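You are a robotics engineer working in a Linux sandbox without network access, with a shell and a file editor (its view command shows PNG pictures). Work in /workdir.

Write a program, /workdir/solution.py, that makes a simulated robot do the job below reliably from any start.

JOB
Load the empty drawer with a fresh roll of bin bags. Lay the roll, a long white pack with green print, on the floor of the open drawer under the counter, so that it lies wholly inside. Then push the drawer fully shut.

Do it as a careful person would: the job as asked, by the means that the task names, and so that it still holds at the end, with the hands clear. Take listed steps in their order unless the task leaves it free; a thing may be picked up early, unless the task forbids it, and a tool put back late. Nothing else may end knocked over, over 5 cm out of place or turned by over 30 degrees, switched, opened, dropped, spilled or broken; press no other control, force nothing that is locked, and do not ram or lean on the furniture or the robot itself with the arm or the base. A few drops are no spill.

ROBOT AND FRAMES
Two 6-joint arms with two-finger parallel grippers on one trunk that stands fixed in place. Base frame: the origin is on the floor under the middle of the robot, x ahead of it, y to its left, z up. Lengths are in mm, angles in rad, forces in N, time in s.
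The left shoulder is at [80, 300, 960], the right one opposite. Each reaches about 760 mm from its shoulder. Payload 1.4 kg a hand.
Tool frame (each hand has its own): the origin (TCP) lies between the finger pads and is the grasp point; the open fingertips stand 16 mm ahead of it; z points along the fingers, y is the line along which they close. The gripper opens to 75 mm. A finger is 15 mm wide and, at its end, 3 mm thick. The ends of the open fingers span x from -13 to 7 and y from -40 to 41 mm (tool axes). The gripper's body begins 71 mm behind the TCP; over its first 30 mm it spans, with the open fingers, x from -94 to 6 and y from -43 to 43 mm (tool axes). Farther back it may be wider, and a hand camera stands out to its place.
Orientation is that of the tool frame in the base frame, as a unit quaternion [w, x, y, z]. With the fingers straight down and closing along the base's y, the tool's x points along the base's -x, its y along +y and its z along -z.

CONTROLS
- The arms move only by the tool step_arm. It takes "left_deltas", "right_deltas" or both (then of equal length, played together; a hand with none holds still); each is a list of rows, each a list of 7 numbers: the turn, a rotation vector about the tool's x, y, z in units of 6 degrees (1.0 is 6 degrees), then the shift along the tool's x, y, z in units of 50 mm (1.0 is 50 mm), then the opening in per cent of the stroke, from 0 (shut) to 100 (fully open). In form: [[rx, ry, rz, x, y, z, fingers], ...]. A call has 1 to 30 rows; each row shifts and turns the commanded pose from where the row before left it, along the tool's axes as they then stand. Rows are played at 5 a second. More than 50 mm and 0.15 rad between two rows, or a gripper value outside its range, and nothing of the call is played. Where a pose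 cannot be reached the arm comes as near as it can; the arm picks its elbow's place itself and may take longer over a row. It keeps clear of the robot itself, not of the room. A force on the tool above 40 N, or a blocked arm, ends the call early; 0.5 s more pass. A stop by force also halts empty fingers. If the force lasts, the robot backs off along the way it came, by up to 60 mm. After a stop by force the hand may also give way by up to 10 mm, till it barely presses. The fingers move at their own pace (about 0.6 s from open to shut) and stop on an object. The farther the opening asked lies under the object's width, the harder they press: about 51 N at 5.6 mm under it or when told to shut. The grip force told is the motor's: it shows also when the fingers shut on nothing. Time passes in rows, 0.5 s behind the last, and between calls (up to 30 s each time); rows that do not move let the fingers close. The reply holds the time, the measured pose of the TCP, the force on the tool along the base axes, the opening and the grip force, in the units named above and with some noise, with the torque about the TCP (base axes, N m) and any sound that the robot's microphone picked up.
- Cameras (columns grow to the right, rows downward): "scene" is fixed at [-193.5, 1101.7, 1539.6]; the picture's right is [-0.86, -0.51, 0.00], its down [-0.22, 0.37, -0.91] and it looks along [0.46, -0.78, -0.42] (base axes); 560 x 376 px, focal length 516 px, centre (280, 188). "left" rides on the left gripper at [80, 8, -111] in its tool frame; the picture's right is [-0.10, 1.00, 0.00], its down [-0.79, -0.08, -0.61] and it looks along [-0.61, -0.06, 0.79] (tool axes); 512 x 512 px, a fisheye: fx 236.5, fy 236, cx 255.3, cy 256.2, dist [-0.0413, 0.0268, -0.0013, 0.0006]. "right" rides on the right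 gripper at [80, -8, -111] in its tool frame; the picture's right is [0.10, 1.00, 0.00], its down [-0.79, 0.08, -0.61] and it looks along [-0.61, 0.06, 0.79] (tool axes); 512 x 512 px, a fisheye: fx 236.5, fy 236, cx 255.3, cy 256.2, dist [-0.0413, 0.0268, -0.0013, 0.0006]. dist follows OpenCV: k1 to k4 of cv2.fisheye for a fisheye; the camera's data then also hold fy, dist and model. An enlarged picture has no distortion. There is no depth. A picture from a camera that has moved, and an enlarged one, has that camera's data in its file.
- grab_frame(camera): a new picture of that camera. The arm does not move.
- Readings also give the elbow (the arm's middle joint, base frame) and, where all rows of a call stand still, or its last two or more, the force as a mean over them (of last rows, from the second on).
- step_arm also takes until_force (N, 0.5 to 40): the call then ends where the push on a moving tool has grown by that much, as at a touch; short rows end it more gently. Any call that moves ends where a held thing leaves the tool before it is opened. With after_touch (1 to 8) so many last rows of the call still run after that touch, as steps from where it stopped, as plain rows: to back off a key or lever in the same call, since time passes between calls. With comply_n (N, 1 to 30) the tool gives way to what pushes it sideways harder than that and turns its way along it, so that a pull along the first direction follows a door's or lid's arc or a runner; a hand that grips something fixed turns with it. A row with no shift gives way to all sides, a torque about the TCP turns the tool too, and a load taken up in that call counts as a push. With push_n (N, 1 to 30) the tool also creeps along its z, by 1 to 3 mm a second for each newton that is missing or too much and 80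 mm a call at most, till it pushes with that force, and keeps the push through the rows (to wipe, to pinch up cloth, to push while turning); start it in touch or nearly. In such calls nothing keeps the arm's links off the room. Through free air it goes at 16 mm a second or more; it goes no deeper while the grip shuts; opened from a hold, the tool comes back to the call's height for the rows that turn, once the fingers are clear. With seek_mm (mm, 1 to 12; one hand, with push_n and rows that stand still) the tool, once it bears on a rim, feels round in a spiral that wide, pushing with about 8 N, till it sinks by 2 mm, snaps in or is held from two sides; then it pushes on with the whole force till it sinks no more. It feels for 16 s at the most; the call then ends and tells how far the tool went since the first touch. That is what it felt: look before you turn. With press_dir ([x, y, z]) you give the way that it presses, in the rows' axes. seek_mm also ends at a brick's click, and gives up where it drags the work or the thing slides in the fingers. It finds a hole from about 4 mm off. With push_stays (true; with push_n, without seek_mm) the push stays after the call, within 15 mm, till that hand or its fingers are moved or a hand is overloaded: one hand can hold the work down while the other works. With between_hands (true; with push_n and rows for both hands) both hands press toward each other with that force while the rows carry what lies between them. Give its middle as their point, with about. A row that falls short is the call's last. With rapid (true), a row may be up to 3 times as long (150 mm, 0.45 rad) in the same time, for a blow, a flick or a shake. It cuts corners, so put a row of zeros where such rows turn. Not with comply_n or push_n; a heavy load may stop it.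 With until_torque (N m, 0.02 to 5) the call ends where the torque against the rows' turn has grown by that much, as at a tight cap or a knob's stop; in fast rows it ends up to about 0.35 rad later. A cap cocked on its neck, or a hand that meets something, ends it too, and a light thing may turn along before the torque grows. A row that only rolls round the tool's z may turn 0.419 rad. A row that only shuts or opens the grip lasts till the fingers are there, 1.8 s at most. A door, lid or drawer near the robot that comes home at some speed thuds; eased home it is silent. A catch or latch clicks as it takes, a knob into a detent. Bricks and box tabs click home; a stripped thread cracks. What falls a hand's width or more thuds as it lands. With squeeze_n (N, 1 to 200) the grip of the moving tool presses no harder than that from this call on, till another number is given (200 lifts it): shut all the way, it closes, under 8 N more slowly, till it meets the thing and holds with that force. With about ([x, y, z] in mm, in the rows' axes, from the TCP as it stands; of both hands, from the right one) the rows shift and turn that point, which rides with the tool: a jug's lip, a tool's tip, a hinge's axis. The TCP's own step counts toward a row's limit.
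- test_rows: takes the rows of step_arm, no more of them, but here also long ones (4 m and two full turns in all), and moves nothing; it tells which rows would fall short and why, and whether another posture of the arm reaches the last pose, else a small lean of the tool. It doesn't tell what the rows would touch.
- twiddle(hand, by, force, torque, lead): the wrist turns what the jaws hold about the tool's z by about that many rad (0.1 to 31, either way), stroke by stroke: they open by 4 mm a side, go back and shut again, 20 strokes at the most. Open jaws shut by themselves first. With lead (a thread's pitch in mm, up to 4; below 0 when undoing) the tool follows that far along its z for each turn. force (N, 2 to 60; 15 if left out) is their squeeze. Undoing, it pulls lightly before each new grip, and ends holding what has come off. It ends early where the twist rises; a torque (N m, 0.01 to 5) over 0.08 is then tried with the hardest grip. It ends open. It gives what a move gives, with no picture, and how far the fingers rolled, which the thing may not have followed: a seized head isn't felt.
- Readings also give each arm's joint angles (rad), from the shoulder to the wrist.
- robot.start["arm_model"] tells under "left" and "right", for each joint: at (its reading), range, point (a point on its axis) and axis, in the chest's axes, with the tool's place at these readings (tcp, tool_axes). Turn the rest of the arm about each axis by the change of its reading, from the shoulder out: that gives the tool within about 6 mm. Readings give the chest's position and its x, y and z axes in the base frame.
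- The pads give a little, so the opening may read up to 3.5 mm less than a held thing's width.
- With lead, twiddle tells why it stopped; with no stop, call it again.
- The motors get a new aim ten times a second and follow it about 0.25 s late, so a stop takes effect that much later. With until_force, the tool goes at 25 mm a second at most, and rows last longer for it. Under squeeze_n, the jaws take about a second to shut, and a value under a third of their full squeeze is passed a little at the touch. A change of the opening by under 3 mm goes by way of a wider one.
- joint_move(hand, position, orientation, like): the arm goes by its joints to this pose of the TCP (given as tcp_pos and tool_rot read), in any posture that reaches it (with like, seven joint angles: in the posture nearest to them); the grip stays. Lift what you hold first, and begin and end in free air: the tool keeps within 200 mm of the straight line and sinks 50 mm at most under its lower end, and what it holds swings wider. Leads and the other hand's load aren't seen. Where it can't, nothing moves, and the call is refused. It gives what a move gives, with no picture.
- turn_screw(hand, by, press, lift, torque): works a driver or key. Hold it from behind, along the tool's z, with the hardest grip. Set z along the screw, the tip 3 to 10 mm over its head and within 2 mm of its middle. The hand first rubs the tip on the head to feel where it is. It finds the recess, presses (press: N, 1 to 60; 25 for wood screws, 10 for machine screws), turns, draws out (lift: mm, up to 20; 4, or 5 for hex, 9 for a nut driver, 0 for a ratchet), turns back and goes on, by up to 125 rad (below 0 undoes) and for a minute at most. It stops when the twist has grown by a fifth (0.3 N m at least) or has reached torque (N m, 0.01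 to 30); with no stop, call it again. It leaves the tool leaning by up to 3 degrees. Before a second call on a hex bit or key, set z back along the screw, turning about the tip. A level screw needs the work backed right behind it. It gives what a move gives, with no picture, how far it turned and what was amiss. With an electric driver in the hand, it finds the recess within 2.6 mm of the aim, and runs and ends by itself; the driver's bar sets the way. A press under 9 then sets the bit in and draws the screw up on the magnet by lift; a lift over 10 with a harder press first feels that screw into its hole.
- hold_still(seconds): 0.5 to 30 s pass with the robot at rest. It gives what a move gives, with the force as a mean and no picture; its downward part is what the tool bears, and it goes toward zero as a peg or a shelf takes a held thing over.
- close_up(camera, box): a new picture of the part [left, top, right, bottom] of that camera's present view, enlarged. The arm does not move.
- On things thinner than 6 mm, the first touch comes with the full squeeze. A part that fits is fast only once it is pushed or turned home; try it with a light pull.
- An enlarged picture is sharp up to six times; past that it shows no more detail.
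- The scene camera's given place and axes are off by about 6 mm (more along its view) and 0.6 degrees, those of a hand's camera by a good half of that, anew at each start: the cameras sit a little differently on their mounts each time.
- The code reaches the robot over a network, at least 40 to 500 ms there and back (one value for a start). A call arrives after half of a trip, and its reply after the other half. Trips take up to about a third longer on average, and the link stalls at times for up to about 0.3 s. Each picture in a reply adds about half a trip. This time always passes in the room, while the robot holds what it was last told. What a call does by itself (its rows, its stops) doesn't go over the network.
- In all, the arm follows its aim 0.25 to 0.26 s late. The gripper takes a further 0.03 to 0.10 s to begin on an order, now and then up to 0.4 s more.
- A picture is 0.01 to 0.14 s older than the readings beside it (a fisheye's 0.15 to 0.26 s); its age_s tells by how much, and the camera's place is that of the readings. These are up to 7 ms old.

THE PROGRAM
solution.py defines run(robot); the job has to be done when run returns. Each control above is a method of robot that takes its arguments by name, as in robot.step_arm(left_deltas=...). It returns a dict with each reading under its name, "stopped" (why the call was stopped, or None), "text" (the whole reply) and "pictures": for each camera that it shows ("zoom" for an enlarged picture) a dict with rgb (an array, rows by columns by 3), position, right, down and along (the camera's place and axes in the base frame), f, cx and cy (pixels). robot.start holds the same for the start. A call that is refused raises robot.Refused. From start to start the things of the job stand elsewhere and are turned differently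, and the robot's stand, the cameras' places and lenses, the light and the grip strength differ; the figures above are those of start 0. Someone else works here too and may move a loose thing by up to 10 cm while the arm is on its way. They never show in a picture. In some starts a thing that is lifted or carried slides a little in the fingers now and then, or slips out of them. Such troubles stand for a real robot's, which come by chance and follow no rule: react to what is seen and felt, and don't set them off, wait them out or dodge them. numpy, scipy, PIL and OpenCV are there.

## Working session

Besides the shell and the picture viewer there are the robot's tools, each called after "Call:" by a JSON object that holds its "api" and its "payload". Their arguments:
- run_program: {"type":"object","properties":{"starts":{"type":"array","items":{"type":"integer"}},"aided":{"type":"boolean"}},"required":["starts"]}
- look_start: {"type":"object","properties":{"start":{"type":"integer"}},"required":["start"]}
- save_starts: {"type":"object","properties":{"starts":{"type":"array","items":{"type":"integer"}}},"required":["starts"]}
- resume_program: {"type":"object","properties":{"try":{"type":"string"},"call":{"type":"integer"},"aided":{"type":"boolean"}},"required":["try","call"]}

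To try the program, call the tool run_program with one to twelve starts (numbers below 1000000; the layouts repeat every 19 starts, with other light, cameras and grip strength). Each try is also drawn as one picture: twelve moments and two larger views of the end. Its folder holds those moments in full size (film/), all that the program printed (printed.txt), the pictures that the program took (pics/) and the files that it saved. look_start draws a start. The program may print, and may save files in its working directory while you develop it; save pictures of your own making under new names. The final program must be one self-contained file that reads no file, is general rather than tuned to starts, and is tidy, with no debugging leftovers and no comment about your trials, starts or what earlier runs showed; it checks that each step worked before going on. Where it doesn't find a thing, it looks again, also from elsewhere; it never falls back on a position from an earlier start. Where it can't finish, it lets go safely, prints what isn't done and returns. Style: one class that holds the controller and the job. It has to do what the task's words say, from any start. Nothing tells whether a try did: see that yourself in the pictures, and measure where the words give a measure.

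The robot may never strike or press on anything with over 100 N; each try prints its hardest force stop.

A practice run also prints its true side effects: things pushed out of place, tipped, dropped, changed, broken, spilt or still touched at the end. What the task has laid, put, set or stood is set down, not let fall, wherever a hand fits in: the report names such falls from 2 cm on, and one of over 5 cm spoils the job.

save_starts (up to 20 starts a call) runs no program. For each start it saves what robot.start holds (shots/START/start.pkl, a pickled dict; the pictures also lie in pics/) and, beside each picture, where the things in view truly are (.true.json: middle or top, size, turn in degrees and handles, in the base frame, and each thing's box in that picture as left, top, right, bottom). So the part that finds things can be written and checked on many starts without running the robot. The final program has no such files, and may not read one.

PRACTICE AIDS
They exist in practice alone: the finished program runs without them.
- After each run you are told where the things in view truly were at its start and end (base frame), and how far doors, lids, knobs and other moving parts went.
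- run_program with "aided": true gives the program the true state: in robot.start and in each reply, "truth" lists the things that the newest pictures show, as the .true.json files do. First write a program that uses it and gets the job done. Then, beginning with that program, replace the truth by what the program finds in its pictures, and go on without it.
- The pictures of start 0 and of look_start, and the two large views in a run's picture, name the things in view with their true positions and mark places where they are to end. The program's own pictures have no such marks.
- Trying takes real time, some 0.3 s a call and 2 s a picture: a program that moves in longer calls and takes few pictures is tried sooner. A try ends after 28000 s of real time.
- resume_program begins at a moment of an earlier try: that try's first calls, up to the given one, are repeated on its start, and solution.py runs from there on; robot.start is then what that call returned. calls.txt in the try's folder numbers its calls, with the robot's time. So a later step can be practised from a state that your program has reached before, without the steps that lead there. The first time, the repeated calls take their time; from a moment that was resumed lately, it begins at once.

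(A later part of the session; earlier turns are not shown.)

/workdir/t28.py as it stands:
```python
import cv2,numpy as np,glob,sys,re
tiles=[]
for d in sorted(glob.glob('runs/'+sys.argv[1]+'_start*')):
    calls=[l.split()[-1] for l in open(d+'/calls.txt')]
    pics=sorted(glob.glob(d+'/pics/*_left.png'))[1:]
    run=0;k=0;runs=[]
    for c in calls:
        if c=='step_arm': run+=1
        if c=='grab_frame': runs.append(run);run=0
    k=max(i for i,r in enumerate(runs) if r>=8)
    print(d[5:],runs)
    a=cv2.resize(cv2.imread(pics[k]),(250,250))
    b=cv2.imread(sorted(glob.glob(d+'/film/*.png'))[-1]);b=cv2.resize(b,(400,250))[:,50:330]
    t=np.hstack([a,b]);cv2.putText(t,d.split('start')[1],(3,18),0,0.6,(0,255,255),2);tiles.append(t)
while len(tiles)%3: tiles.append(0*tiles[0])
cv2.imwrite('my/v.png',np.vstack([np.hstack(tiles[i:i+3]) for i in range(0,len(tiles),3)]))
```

View /workdir/my/v.png

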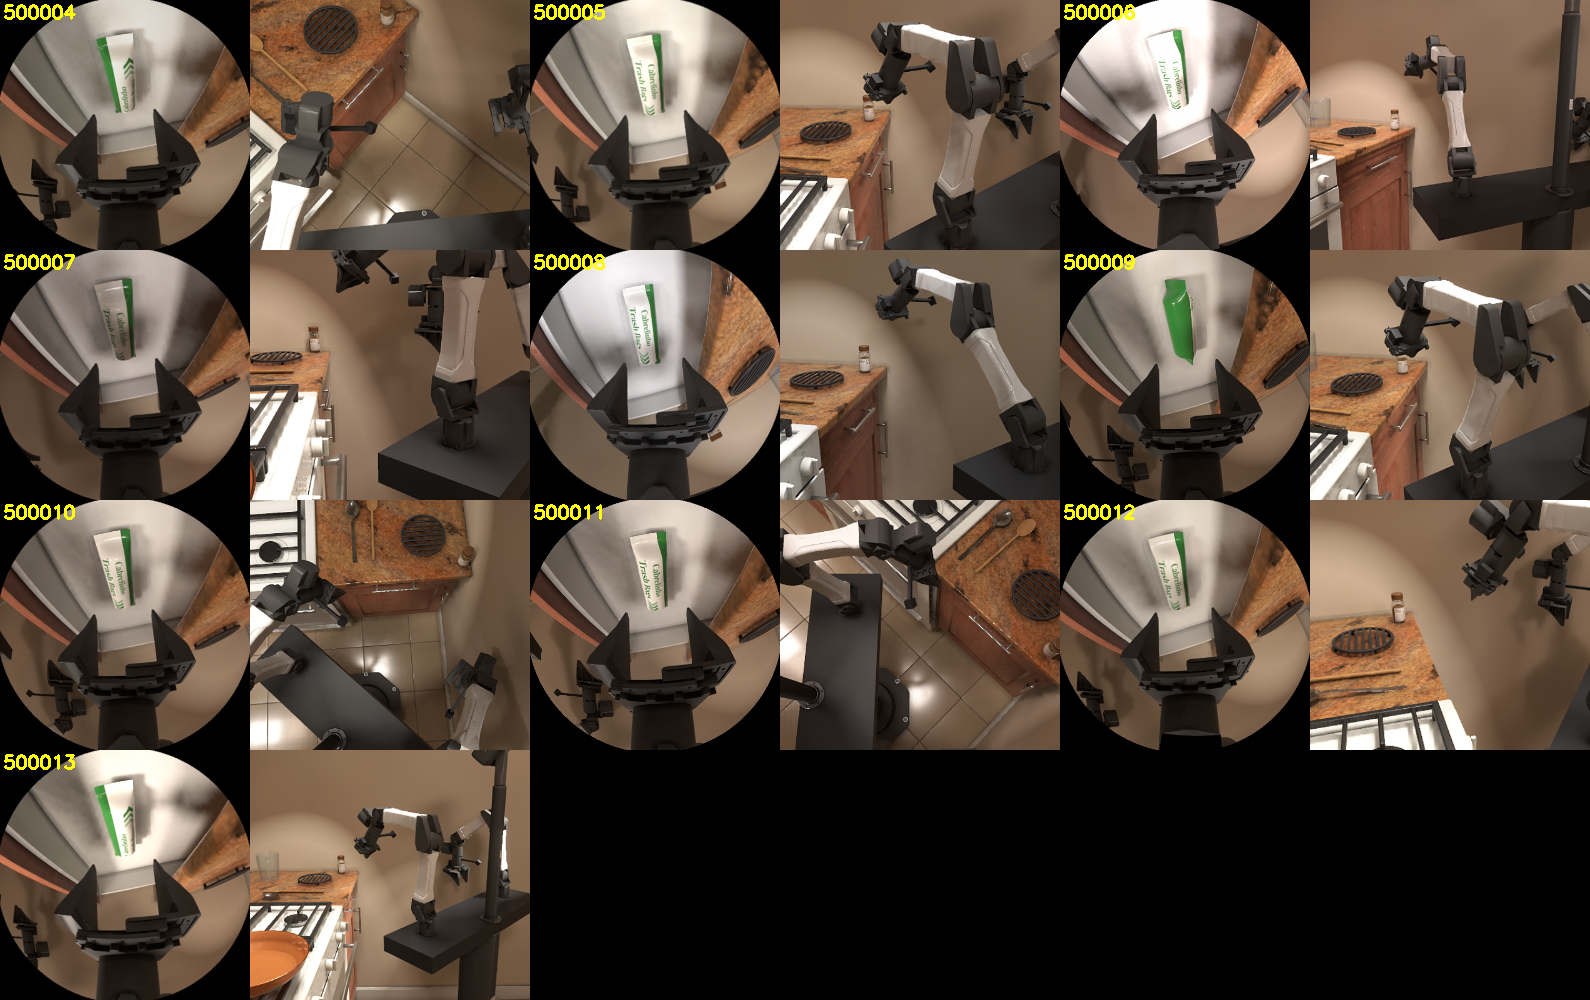

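View /workdir/runs/014_start500008/film.png

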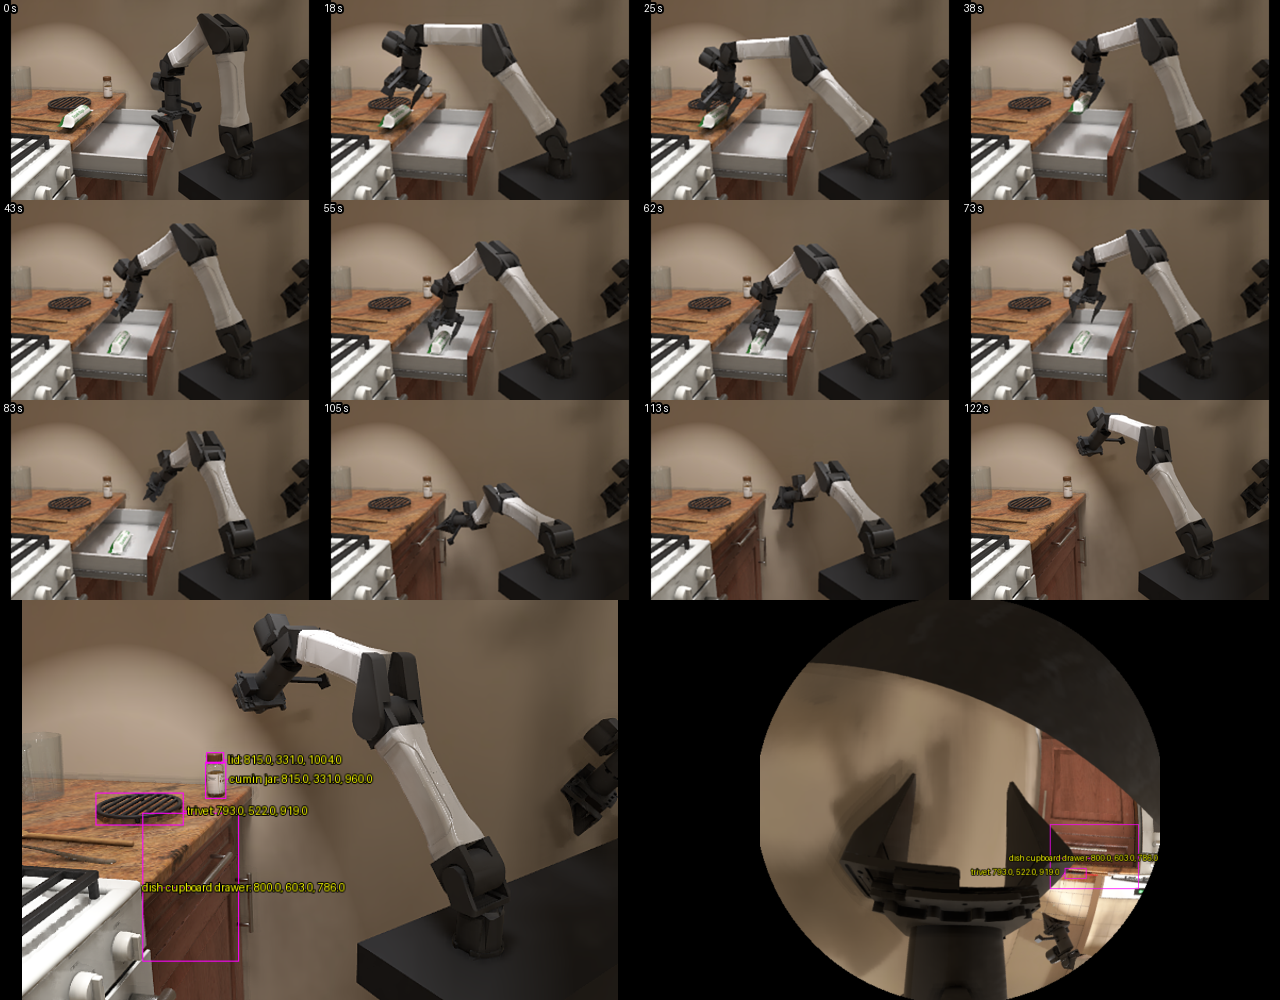

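Call:
{"api": "run_program", "payload": {"starts": [500014,500015,500016,500017,500018,500019,500020,500021,500022,500026]}}

```text
start 500014: the program ran to its end; ended at 139 s after 56 calls; force stops 0; side effects: none; picture: runs/019_start500014/film.png
truly, at the start (base frame, mm): roll of trash bags middle [603.0, 233.0, 937.0], turned 135.0 degrees; dish cupboard drawer inside top [578.0, 240.0, 768.0], turned -45.0 degrees; dish cupboard drawer middle [531.0, 193.0, 786.0], slid to 280.0 (shut 0.0, open 475.0); gas range front right knob middle [276.0, 484.0, 856.0], turned to 0.0 degrees (shut 0.0, open 160.0); gas range back right knob middle [205.0, 555.0, 856.0], turned to 0.0 degrees (shut 0.0, open 160.0); front right burner cap middle [324.0, 666.0, 935.0], turned -45.0 degrees; serving spoon middle [601.0, 488.0, 921.0], turned 45.0 degrees; wooden spoon middle [672.0, 445.0, 918.0], turned 43.0 degrees
truly, at the end (base frame, mm): dish cupboard drawer middle [729.0, 391.0, 786.0], slid to -0.0 (shut 0.0, open 475.0); gas range front right knob middle [276.0, 484.0, 856.0], turned to 0.0 degrees (shut 0.0, open 160.0); gas range back right knob middle [205.0, 555.0, 856.0], turned to 0.0 degrees (shut 0.0, open 160.0); serving spoon middle [601.0, 488.0, 921.0], turned 45.0 degrees; wooden spoon middle [672.0, 445.0, 918.0], turned 43.0 degrees; front right burner cap middle [324.0, 666.0, 935.0], turned -45.0 degrees; trivet middle [771.0, 262.0, 919.0], turned -45.0 degrees
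truly, parts that move: dish cupboard drawer slides from 0 (shut) to 475 (open) mm: 280 at the start, -0 to 280.1 on the way, -0 at the end; gas range front right knob turns from 0 (shut) to 160 (open) degrees: 0 at the start, 0 to 0 on the way, 0 at the end; gas range back right knob turns from 0 (shut) to 160 (open) degrees: 0 at the start, 0 to 0 on the way, 0 at the end; dish cupboard door turns from 0 (shut) to 94 (open) degrees: 0 at the start, 0 to 0 on the way, 0 at the end
The roll lies in the drawer, and the drawer is shut.

start 500015: the program ran to its end; ended at 102 s after 34 calls; force stops 0; side effects: none; picture: runs/019_start500015/film.png
truly, at the start (base frame, mm): roll of trash bags middle [693.0, 353.0, 937.0], turned -39.0 degrees; dish cupboard drawer inside top [719.0, 310.0, 768.0], turned -45.0 degrees; dish cupboard drawer middle [672.0, 264.0, 786.0], slid to 280.0 (shut 0.0, open 475.0); gas range front right knob middle [418.0, 555.0, 856.0], turned to 0.0 degrees (shut 0.0, open 160.0); gas range back right knob middle [347.0, 625.0, 856.0], turned to 0.0 degrees (shut 0.0, open 160.0)
truly, at the end (base frame, mm): dish cupboard drawer middle [870.0, 462.0, 786.0], slid to 0.0 (shut 0.0, open 475.0); gas range front right knob middle [418.0, 555.0, 856.0], turned to 0.0 degrees (shut 0.0, open 160.0); gas range back right knob middle [347.0, 625.0, 856.0], turned to 0.0 degrees (shut 0.0, open 160.0); front right burner cap middle [465.0, 737.0, 935.0], turned -45.0 degrees; wooden spoon middle [825.0, 571.0, 918.0], turned 43.0 degrees
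truly, parts that move: dish cupboard drawer slides from 0 (shut) to 475 (open) mm: 280 at the start, 0 to 280 on the way, 0 at the end; gas range front right knob turns from 0 (shut) to 160 (open) degrees: 0 at the start, 0 to 0 on the way, 0 at the end; gas range back right knob turns from 0 (shut) to 160 (open) degrees: 0 at the start, 0 to 0 on the way, 0 at the end; dish cupboard door turns from 0 (shut) to 94 (open) degrees: 0 at the start, 0 to 0 on the way, 0 at the end
The roll lies in the drawer, and the drawer is shut.

start 500016: the program ran to its end; ended at 110 s after 35 calls; force stops 0; side effects: none; picture: runs/019_start500016/film.png
truly, at the start (base frame, mm): roll of trash bags middle [575.0, 350.0, 937.0], turned -45.0 degrees; dish cupboard drawer inside top [684.0, 204.0, 768.0], turned -45.0 degrees; dish cupboard drawer middle [637.0, 158.0, 786.0], slid to 280.0 (shut 0.0, open 475.0); gas range back right knob middle [311.0, 519.0, 856.0], turned to 0.0 degrees (shut 0.0, open 160.0); gas range oven dial middle [170.0, 661.0, 856.0], turned to 0.0 degrees (shut 0.0, open 230.0); gas range front right knob middle [382.0, 449.0, 856.0], turned to 0.0 degrees (shut 0.0, open 160.0); front right burner cap middle [430.0, 631.0, 935.0], turned -45.0 degrees; right range grate middle [512.0, 766.0, 934.0], turned -45.0 degrees; gas range door middle [188.0, 679.0, 508.0], turned to -0.0 degrees (shut 0.0, open 88.0)
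truly, at the end (base frame, mm): dish cupboard drawer middle [835.0, 356.0, 786.0], slid to -0.0 (shut 0.0, open 475.0); gas range front right knob middle [382.0, 449.0, 856.0], turned to 0.0 degrees (shut 0.0, open 160.0); trivet middle [805.0, 298.0, 919.0], turned -45.0 degrees; lid middle [827.0, 107.0, 1004.0], turned -45.0 degrees; wooden spoon middle [706.0, 482.0, 918.0], turned 43.0 degrees; cumin jar middle [827.0, 107.0, 960.0], turned -45.0 degrees; gas range back right knob middle [311.0, 519.0, 856.0], turned to 0.0 degrees (shut 0.0, open 160.0); serving spoon middle [636.0, 524.0, 921.0], turned 45.0 degrees; front right burner cap middle [430.0, 631.0, 935.0], turned -45.0 degrees
truly, parts that move: dish cupboard drawer slides from 0 (shut) to 475 (open) mm: 280 at the start, -0 to 280 on the way, -0 at the end; gas range back right knob turns from 0 (shut) to 160 (open) degrees: 0 at the start, 0 to 0 on the way, 0 at the end; gas range oven dial turns from 0 (shut) to 230 (open) degrees: 0 at the start, 0 to 0 on the way, 0 at the end; gas range front right knob turns from 0 (shut) to 160 (open) degrees: 0 at the start, 0 to 0 on the way, 0 at the end; gas range door turns from 0 (shut) to 88 (open) degrees: -0 at the start, -0 to -0 on the way, -0 at the end; dish cupboard door turns from 0 (shut) to 94 (open) degrees: 0 at the start, 0 to 0 on the way, 0 at the end
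The roll lies in the drawer, and the drawer is shut.

start 500017: the program ran to its end; ended at 105 s after 34 calls; force stops 0; side effects: none; picture: runs/019_start500017/film.png
truly, at the start (base frame, mm): roll of trash bags middle [483.0, 604.0, 937.0], turned 0.0 degrees; dish cupboard drawer middle [639.0, 512.0, 786.0], slid to 280.0 (shut 0.0, open 475.0); gas range back right knob middle [153.0, 537.0, 856.0], turned to 0.0 degrees (shut 0.0, open 160.0); gas range front right knob middle [253.0, 537.0, 856.0], turned to 0.0 degrees (shut 0.0, open 160.0); front right burner cap middle [158.0, 700.0, 935.0], turned 0.0 degrees; gas range oven dial middle [-47.0, 537.0, 856.0], turned to 0.0 degrees (shut 0.0, open 230.0); right range grate middle [120.0, 853.0, 934.0], turned 0.0 degrees; serving spoon middle [403.0, 770.0, 921.0], turned 90.0 degrees; wooden spoon middle [483.0, 790.0, 918.0], turned 88.0 degrees
truly, at the end (base frame, mm): dish cupboard drawer middle [639.0, 792.0, 786.0], slid to -0.0 (shut 0.0, open 475.0); gas range front right knob middle [253.0, 537.0, 856.0], turned to 0.0 degrees (shut 0.0, open 160.0); trivet middle [683.0, 730.0, 919.0], turned 0.0 degrees; lid middle [833.0, 610.0, 1004.0], turned 0.0 degrees; cumin jar middle [833.0, 610.0, 960.0], turned 0.0 degrees; wooden spoon middle [481.0, 789.0, 918.0], turned 88.0 degrees; serving spoon middle [403.0, 770.0, 921.0], turned 90.0 degrees; gas range back right knob middle [153.0, 537.0, 856.0], turned to 0.0 degrees (shut 0.0, open 160.0)
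truly, parts that move: dish cupboard drawer slides from 0 (shut) to 475 (open) mm: 280 at the start, -0 to 280 on the way, -0 at the end; gas range back right knob turns from 0 (shut) to 160 (open) degrees: 0 at the start, 0 to 0 on the way, 0 at the end; gas range front right knob turns from 0 (shut) to 160 (open) degrees: 0 at the start, 0 to 0 on the way, 0 at the end; gas range oven dial turns from 0 (shut) to 230 (open) degrees: 0 at the start, 0 to 0 on the way, 0 at the end; dish cupboard door turns from 0 (shut) to 94 (open) degrees: 0 at the start, 0 to 0 on the way, 0 at the end
The roll lies in the drawer, and the drawer is shut.

start 500018: the program ran to its end; ended at 111 s after 42 calls; force stops 0; side effects: none; picture: runs/019_start500018/film.png
truly, at the start (base frame, mm): roll of trash bags middle [552.0, 303.0, 937.0], turned -45.0 degrees; dish cupboard drawer inside top [648.0, 169.0, 768.0], turned -45.0 degrees; dish cupboard drawer middle [602.0, 122.0, 786.0], slid to 280.0 (shut 0.0, open 475.0); gas range front right knob middle [347.0, 413.0, 856.0], turned to 0.0 degrees (shut 0.0, open 160.0); gas range back right knob middle [276.0, 484.0, 856.0], turned to 0.0 degrees (shut 0.0, open 160.0); front right burner cap middle [395.0, 595.0, 935.0], turned -45.0 degrees; gas range oven dial middle [135.0, 625.0, 856.0], turned to 0.0 degrees (shut 0.0, open 230.0); serving spoon middle [612.0, 477.0, 921.0], turned 45.0 degrees; wooden spoon middle [683.0, 434.0, 918.0], turned 43.0 degrees
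truly, at the end (base frame, mm): dish cupboard drawer middle [800.0, 320.0, 786.0], slid to -0.0 (shut 0.0, open 475.0); gas range front right knob middle [347.0, 413.0, 856.0], turned to 0.0 degrees (shut 0.0, open 160.0); trivet middle [782.0, 250.0, 919.0], turned -45.0 degrees; wooden spoon middle [683.0, 434.0, 918.0], turned 43.0 degrees; lid middle [803.0, 59.0, 1004.0], turned -45.0 degrees; serving spoon middle [612.0, 477.0, 921.0], turned 45.0 degrees; cumin jar middle [803.0, 59.0, 960.0], turned -45.0 degrees; front right burner cap middle [395.0, 595.0, 935.0], turned -45.0 degrees; gas range back right knob middle [276.0, 484.0, 856.0], turned to 0.0 degrees (shut 0.0, open 160.0)
truly, parts that move: dish cupboard drawer slides from 0 (shut) to 475 (open) mm: 280 at the start, -0 to 280 on the way, -0 at the end; gas range front right knob turns from 0 (shut) to 160 (open) degrees: 0 at the start, 0 to 0 on the way, 0 at the end; gas range back right knob turns from 0 (shut) to 160 (open) degrees: 0 at the start, 0 to 0 on the way, 0 at the end; gas range oven dial turns from 0 (shut) to 230 (open) degrees: 0 at the start, 0 to 0 on the way, 0 at the end; dish cupboard door turns from 0 (shut) to 94 (open) degrees: 0 at the start, 0 to 0 on the way, 0 at the end
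The roll lies in the drawer, and the drawer is shut.

start 500019: the program ran to its end; ended at 128 s after 44 calls; force stops 0; side effects: none; picture: runs/019_start500019/film.png
truly, at the start (base frame, mm): roll of trash bags middle [460.0, 313.0, 937.0], turned 141.0 degrees; dish cupboard drawer inside top [578.0, 169.0, 768.0], turned -45.0 degrees; dish cupboard drawer middle [531.0, 122.0, 786.0], slid to 280.0 (shut 0.0, open 475.0); gas range back right knob middle [205.0, 484.0, 856.0], turned to 0.0 degrees (shut 0.0, open 160.0); front right burner cap middle [324.0, 595.0, 935.0], turned -45.0 degrees; gas range front right knob middle [276.0, 413.0, 856.0], turned to 0.0 degrees (shut 0.0, open 160.0); gas range oven dial middle [64.0, 625.0, 856.0], turned to 0.0 degrees (shut 0.0, open 230.0); right range grate middle [406.0, 730.0, 934.0], turned -45.0 degrees; back right burner cap middle [529.0, 800.0, 935.0], turned -45.0 degrees; left range grate middle [169.0, 967.0, 934.0], turned -45.0 degrees; serving spoon middle [601.0, 460.0, 921.0], turned 45.0 degrees
truly, at the end (base frame, mm): dish cupboard drawer middle [729.0, 320.0, 786.0], slid to -0.0 (shut 0.0, open 475.0); gas range front right knob middle [276.0, 413.0, 856.0], turned to 0.0 degrees (shut 0.0, open 160.0); wooden spoon middle [672.0, 417.0, 918.0], turned 43.0 degrees; serving spoon middle [601.0, 460.0, 921.0], turned 45.0 degrees; front right burner cap middle [324.0, 595.0, 935.0], turned -45.0 degrees; gas range back right knob middle [205.0, 484.0, 856.0], turned to 0.0 degrees (shut 0.0, open 160.0); trivet middle [771.0, 233.0, 919.0], turned -45.0 degrees
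truly, parts that move: dish cupboard drawer slides from 0 (shut) to 475 (open) mm: 280 at the start, -0 to 280 on the way, -0 at the end; gas range back right knob turns from 0 (shut) to 160 (open) degrees: 0 at the start, 0 to 0 on the way, 0 at the end; gas range front right knob turns from 0 (shut) to 160 (open) degrees: 0 at the start, 0 to 0 on the way, 0 at the end; gas range oven dial turns from 0 (shut) to 230 (open) degrees: 0 at the start, 0 to 0 on the way, 0 at the end; dish cupboard door turns from 0 (shut) to 94 (open) degrees: 0 at the start, 0 to 0 on the way, 0 at the end
The roll lies in the drawer, and the drawer is shut.

start 500020: the program ran to its end; ended at 95 s after 35 calls; force stops 0; side effects: none; picture: runs/019_start500020/film.png
truly, at the start (base frame, mm): roll of trash bags middle [523.0, 291.0, 937.0], turned 137.0 degrees; dish cupboard drawer inside top [648.0, 169.0, 768.0], turned -45.0 degrees; dish cupboard drawer middle [602.0, 122.0, 786.0], slid to 280.0 (shut 0.0, open 475.0); gas range front right knob middle [347.0, 413.0, 856.0], turned to 0.0 degrees (shut 0.0, open 160.0); gas range back right knob middle [276.0, 484.0, 856.0], turned to 0.0 degrees (shut 0.0, open 160.0); front right burner cap middle [395.0, 595.0, 935.0], turned -45.0 degrees; serving spoon middle [588.0, 501.0, 921.0], turned 45.0 degrees; wooden spoon middle [658.0, 459.0, 918.0], turned 43.0 degrees
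truly, at the end (base frame, mm): dish cupboard drawer middle [800.0, 320.0, 786.0], slid to -0.0 (shut 0.0, open 475.0); gas range front right knob middle [347.0, 413.0, 856.0], turned to 0.0 degrees (shut 0.0, open 160.0); lid middle [779.0, 84.0, 1004.0], turned -45.0 degrees; trivet middle [757.0, 275.0, 919.0], turned -45.0 degrees; cumin jar middle [779.0, 84.0, 960.0], turned -45.0 degrees; wooden spoon middle [658.0, 459.0, 918.0], turned 43.0 degrees; serving spoon middle [588.0, 501.0, 921.0], turned 45.0 degrees; gas range back right knob middle [276.0, 484.0, 856.0], turned to 0.0 degrees (shut 0.0, open 160.0); front right burner cap middle [395.0, 595.0, 935.0], turned -45.0 degrees
truly, parts that move: dish cupboard drawer slides from 0 (shut) to 475 (open) mm: 280 at the start, -0 to 280 on the way, -0 at the end; gas range front right knob turns from 0 (shut) to 160 (open) degrees: 0 at the start, 0 to 0 on the way, 0 at the end; gas range back right knob turns from 0 (shut) to 160 (open) degrees: 0 at the start, 0 to 0 on the way, 0 at the end; dish cupboard door turns from 0 (shut) to 94 (open) degrees: 0 at the start, 0 to 0 on the way, 0 at the end
The roll lies in the drawer, and the drawer is shut.

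start 500021: the program ran to its end; ended at 172 s after 72 calls; force stops 0; side effects: none; picture: runs/019_start500021/film.png
truly, at the start (base frame, mm): roll of trash bags middle [548.0, 235.0, 937.0], turned -45.0 degrees; dish cupboard drawer inside top [648.0, 98.0, 768.0], turned -45.0 degrees; dish cupboard drawer middle [602.0, 52.0, 786.0], slid to 280.0 (shut 0.0, open 475.0); gas range front right knob middle [347.0, 343.0, 856.0], turned to 0.0 degrees (shut 0.0, open 160.0); gas range back right knob middle [276.0, 413.0, 856.0], turned to 0.0 degrees (shut 0.0, open 160.0); front right burner cap middle [395.0, 525.0, 935.0], turned -45.0 degrees; serving spoon middle [609.0, 409.0, 921.0], turned 45.0 degrees; wooden spoon middle [680.0, 367.0, 918.0], turned 43.0 degrees; right range grate middle [477.0, 660.0, 934.0], turned -45.0 degrees
truly, at the end (base frame, mm): dish cupboard drawer middle [800.0, 250.0, 786.0], slid to -0.0 (shut 0.0, open 475.0); gas range front right knob middle [347.0, 343.0, 856.0], turned to 0.0 degrees (shut 0.0, open 160.0); trivet middle [779.0, 183.0, 919.0], turned -45.0 degrees; wooden spoon middle [680.0, 367.0, 918.0], turned 43.0 degrees; lid middle [800.0, -8.0, 1004.0], turned -45.0 degrees; serving spoon middle [609.0, 409.0, 921.0], turned 45.0 degrees; cumin jar middle [800.0, -8.0, 960.0], turned -45.0 degrees; front right burner cap middle [395.0, 525.0, 935.0], turned -45.0 degrees; gas range back right knob middle [276.0, 413.0, 856.0], turned to 0.0 degrees (shut 0.0, open 160.0)
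truly, parts that move: dish cupboard drawer slides from 0 (shut) to 475 (open) mm: 280 at the start, 0 to 280 on the way, -0 at the end; gas range front right knob turns from 0 (shut) to 160 (open) degrees: 0 at the start, 0 to 0 on the way, 0 at the end; gas range back right knob turns from 0 (shut) to 160 (open) degrees: 0 at the start, 0 to 0 on the way, 0 at the end; dish cupboard door turns from 0 (shut) to 94 (open) degrees: 0 at the start, 0 to 0 on the way, 0 at the end
The roll lies in the drawer, and the drawer is shut.

start 500022: the program ran to its end; ended at 127 s after 46 calls; force stops 0; side effects: none; picture: runs/019_start500022/film.png
truly, at the start (base frame, mm): roll of trash bags middle [548.0, 306.0, 937.0], turned -45.0 degrees; dish cupboard drawer middle [602.0, 122.0, 786.0], slid to 280.0 (shut 0.0, open 475.0); gas range front right knob middle [347.0, 413.0, 856.0], turned to 0.0 degrees (shut 0.0, open 160.0); gas range back right knob middle [276.0, 484.0, 856.0], turned to 0.0 degrees (shut 0.0, open 160.0); front right burner cap middle [395.0, 595.0, 935.0], turned -45.0 degrees; gas range oven dial middle [135.0, 625.0, 856.0], turned to 0.0 degrees (shut 0.0, open 230.0); serving spoon middle [609.0, 480.0, 921.0], turned 45.0 degrees; wooden spoon middle [680.0, 438.0, 918.0], turned 43.0 degrees
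truly, at the end (base frame, mm): dish cupboard drawer middle [800.0, 320.0, 786.0], slid to -0.0 (shut 0.0, open 475.0); lid middle [800.0, 63.0, 1004.0], turned -45.0 degrees; trivet middle [779.0, 254.0, 919.0], turned -45.0 degrees; gas range front right knob middle [347.0, 413.0, 856.0], turned to 0.0 degrees (shut 0.0, open 160.0); cumin jar middle [800.0, 63.0, 960.0], turned -45.0 degrees; wooden spoon middle [680.0, 438.0, 918.0], turned 43.0 degrees; serving spoon middle [609.0, 480.0, 921.0], turned 45.0 degrees; gas range back right knob middle [276.0, 484.0, 856.0], turned to 0.0 degrees (shut 0.0, open 160.0)
truly, parts that move: dish cupboard drawer slides from 0 (shut) to 475 (open) mm: 280 at the start, -0 to 280 on the way, -0 at the end; gas range front right knob turns from 0 (shut) to 160 (open) degrees: 0 at the start, 0 to 0 on the way, 0 at the end; gas range back right knob turns from 0 (shut) to 160 (open) degrees: 0 at the start, 0 to 0 on the way, 0 at the end; gas range oven dial turns from 0 (shut) to 230 (open) degrees: 0 at the start, 0 to 0 on the way, 0 at the end; dish cupboard door turns from 0 (shut) to 94 (open) degrees: 0 at the start, 0 to 0 on the way, 0 at the end
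The roll lies in the drawer, and the drawer is shut.

start 500026: the program ran to its end; ended at 105 s after 36 calls; force stops 0; side effects: none; picture: runs/019_start500026/film.png
truly, at the start (base frame, mm): roll of trash bags middle [557.0, 276.0, 937.0], turned -41.0 degrees; dish cupboard drawer inside top [648.0, 169.0, 768.0], turned -45.0 degrees; dish cupboard drawer middle [602.0, 122.0, 786.0], slid to 280.0 (shut 0.0, open 475.0); gas range back right knob middle [276.0, 484.0, 856.0], turned to 0.0 degrees (shut 0.0, open 160.0); gas range front right knob middle [347.0, 413.0, 856.0], turned to 0.0 degrees (shut 0.0, open 160.0); front right burner cap middle [395.0, 595.0, 935.0], turned -45.0 degrees; gas range oven dial middle [135.0, 625.0, 856.0], turned to 0.0 degrees (shut 0.0, open 230.0); right range grate middle [477.0, 730.0, 934.0], turned -45.0 degrees
truly, at the end (base frame, mm): dish cupboard drawer middle [800.0, 320.0, 786.0], slid to -0.0 (shut 0.0, open 475.0); gas range front right knob middle [347.0, 413.0, 856.0], turned to 0.0 degrees (shut 0.0, open 160.0); serving spoon middle [681.0, 408.0, 921.0], turned 45.0 degrees; wooden spoon middle [752.0, 366.0, 918.0], turned 43.0 degrees; gas range back right knob middle [276.0, 484.0, 856.0], turned to 0.0 degrees (shut 0.0, open 160.0); front right burner cap middle [395.0, 595.0, 935.0], turned -45.0 degrees
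truly, parts that move: dish cupboard drawer slides from 0 (shut) to 475 (open) mm: 280 at the start, -0 to 280 on the way, -0 at the end; gas range back right knob turns from 0 (shut) to 160 (open) degrees: 0 at the start, 0 to 0 on the way, 0 at the end; gas range front right knob turns from 0 (shut) to 160 (open) degrees: 0 at the start, 0 to 0 on the way, 0 at the end; gas range oven dial turns from 0 (shut) to 230 (open) degrees: 0 at the start, 0 to 0 on the way, 0 at the end; dish cupboard door turns from 0 (shut) to 94 (open) degrees: 0 at the start, 0 to 0 on the way, 0 at the end
The roll lies in the drawer, and the drawer is shut.
```

```bash
cd /workdir && python3 t28.py 019
```

```text
019_start500014 [2, 0, 1, 3, 3, 1, 3, 8, 3, 2, 3]
019_start500015 [2, 0, 1, 3, 8, 3]
019_start500016 [2, 0, 1, 3, 9, 3]
019_start500017 [2, 0, 1, 3, 8, 3]
019_start500018 [2, 0, 1, 3, 9, 3, 2, 1]
019_start500019 [2, 0, 1, 3, 9, 3, 2, 3]
019_start500020 [2, 0, 1, 3, 9, 3]
019_start500021 [2, 0, 1, 3, 5, 1, 3, 4, 1, 3, 8, 3, 2, 3]
019_start500022 [2, 0, 1, 0, 1, 3, 8, 3, 2, 1]
019_start500026 [2, 0, 1, 3, 9, 4]
```

View /workdir/my/v.png

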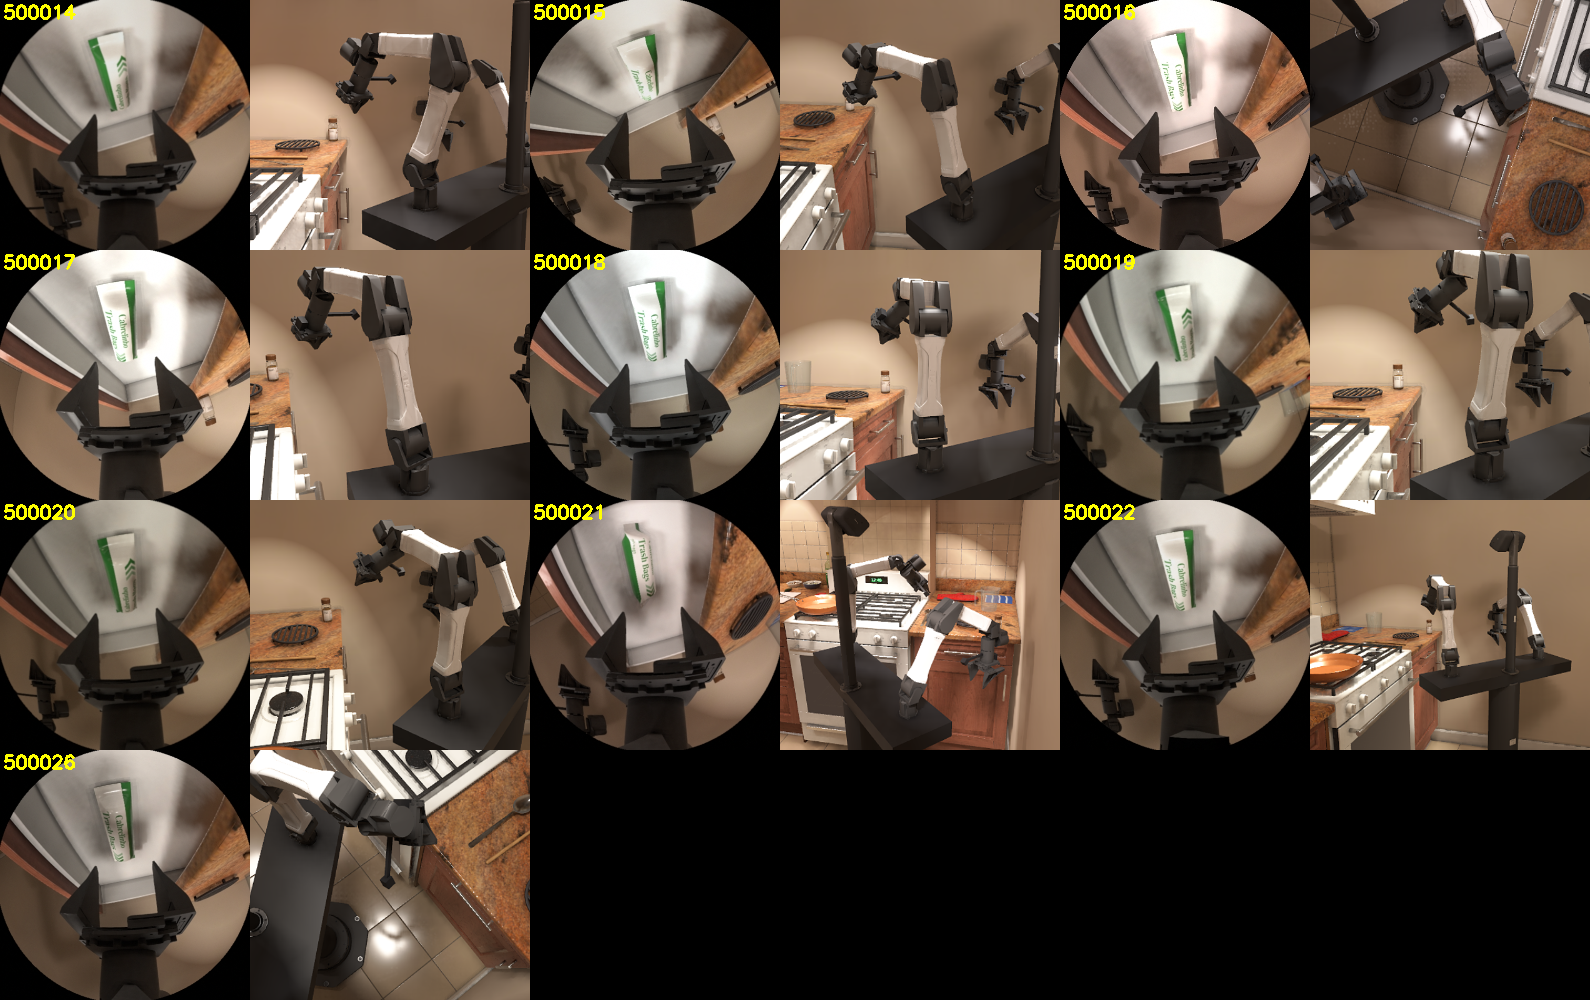

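```bash
cd /workdir && python3 - <<'EOF'
import cv2,numpy as np,glob
rows=[]
for st,idx in ((500014,(3,4,5,6,7)),(500021,(3,4,6,7,9))):
    pics=sorted(glob.glob(f'runs/019_start{st}/pics/*_left.png'))[1:]
    r=[]
    for i in idx:
        im=cv2.resize(cv2.imread(pics[i]),(310,310));cv2.putText(im,f'{st} #{i}',(3,20),0,0.6,(0,255,255),2);r.append(im)
    rows.append(np.hstack(r))
cv2.imwrite('my/v.png',np.vstack(rows))
EOF
cmp job.py solution.py && md5sum solution.py runs/019_start500026/solution.py
```

```text
b9fcac482c9deb974a4bc2111536886f  solution.py
b9fcac482c9deb974a4bc2111536886f  runs/019_start500026/solution.py
```

View /workdir/my/v.png

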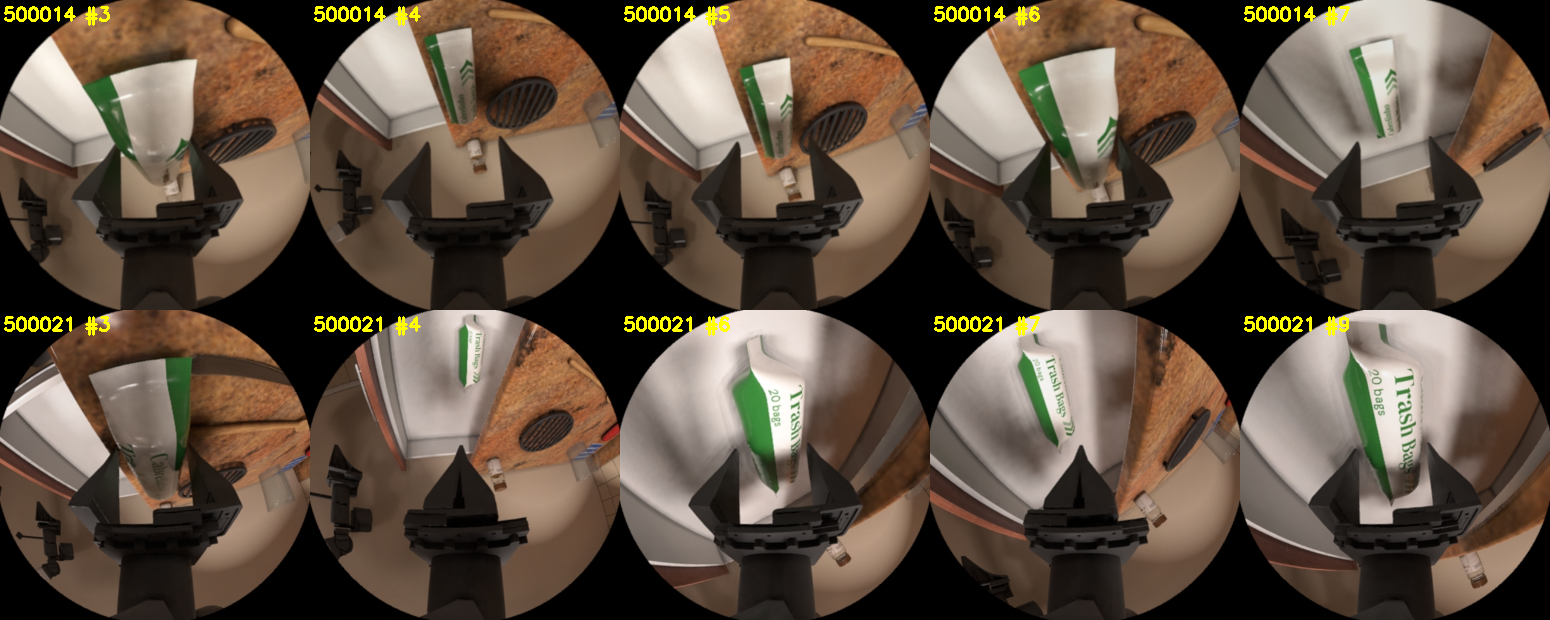

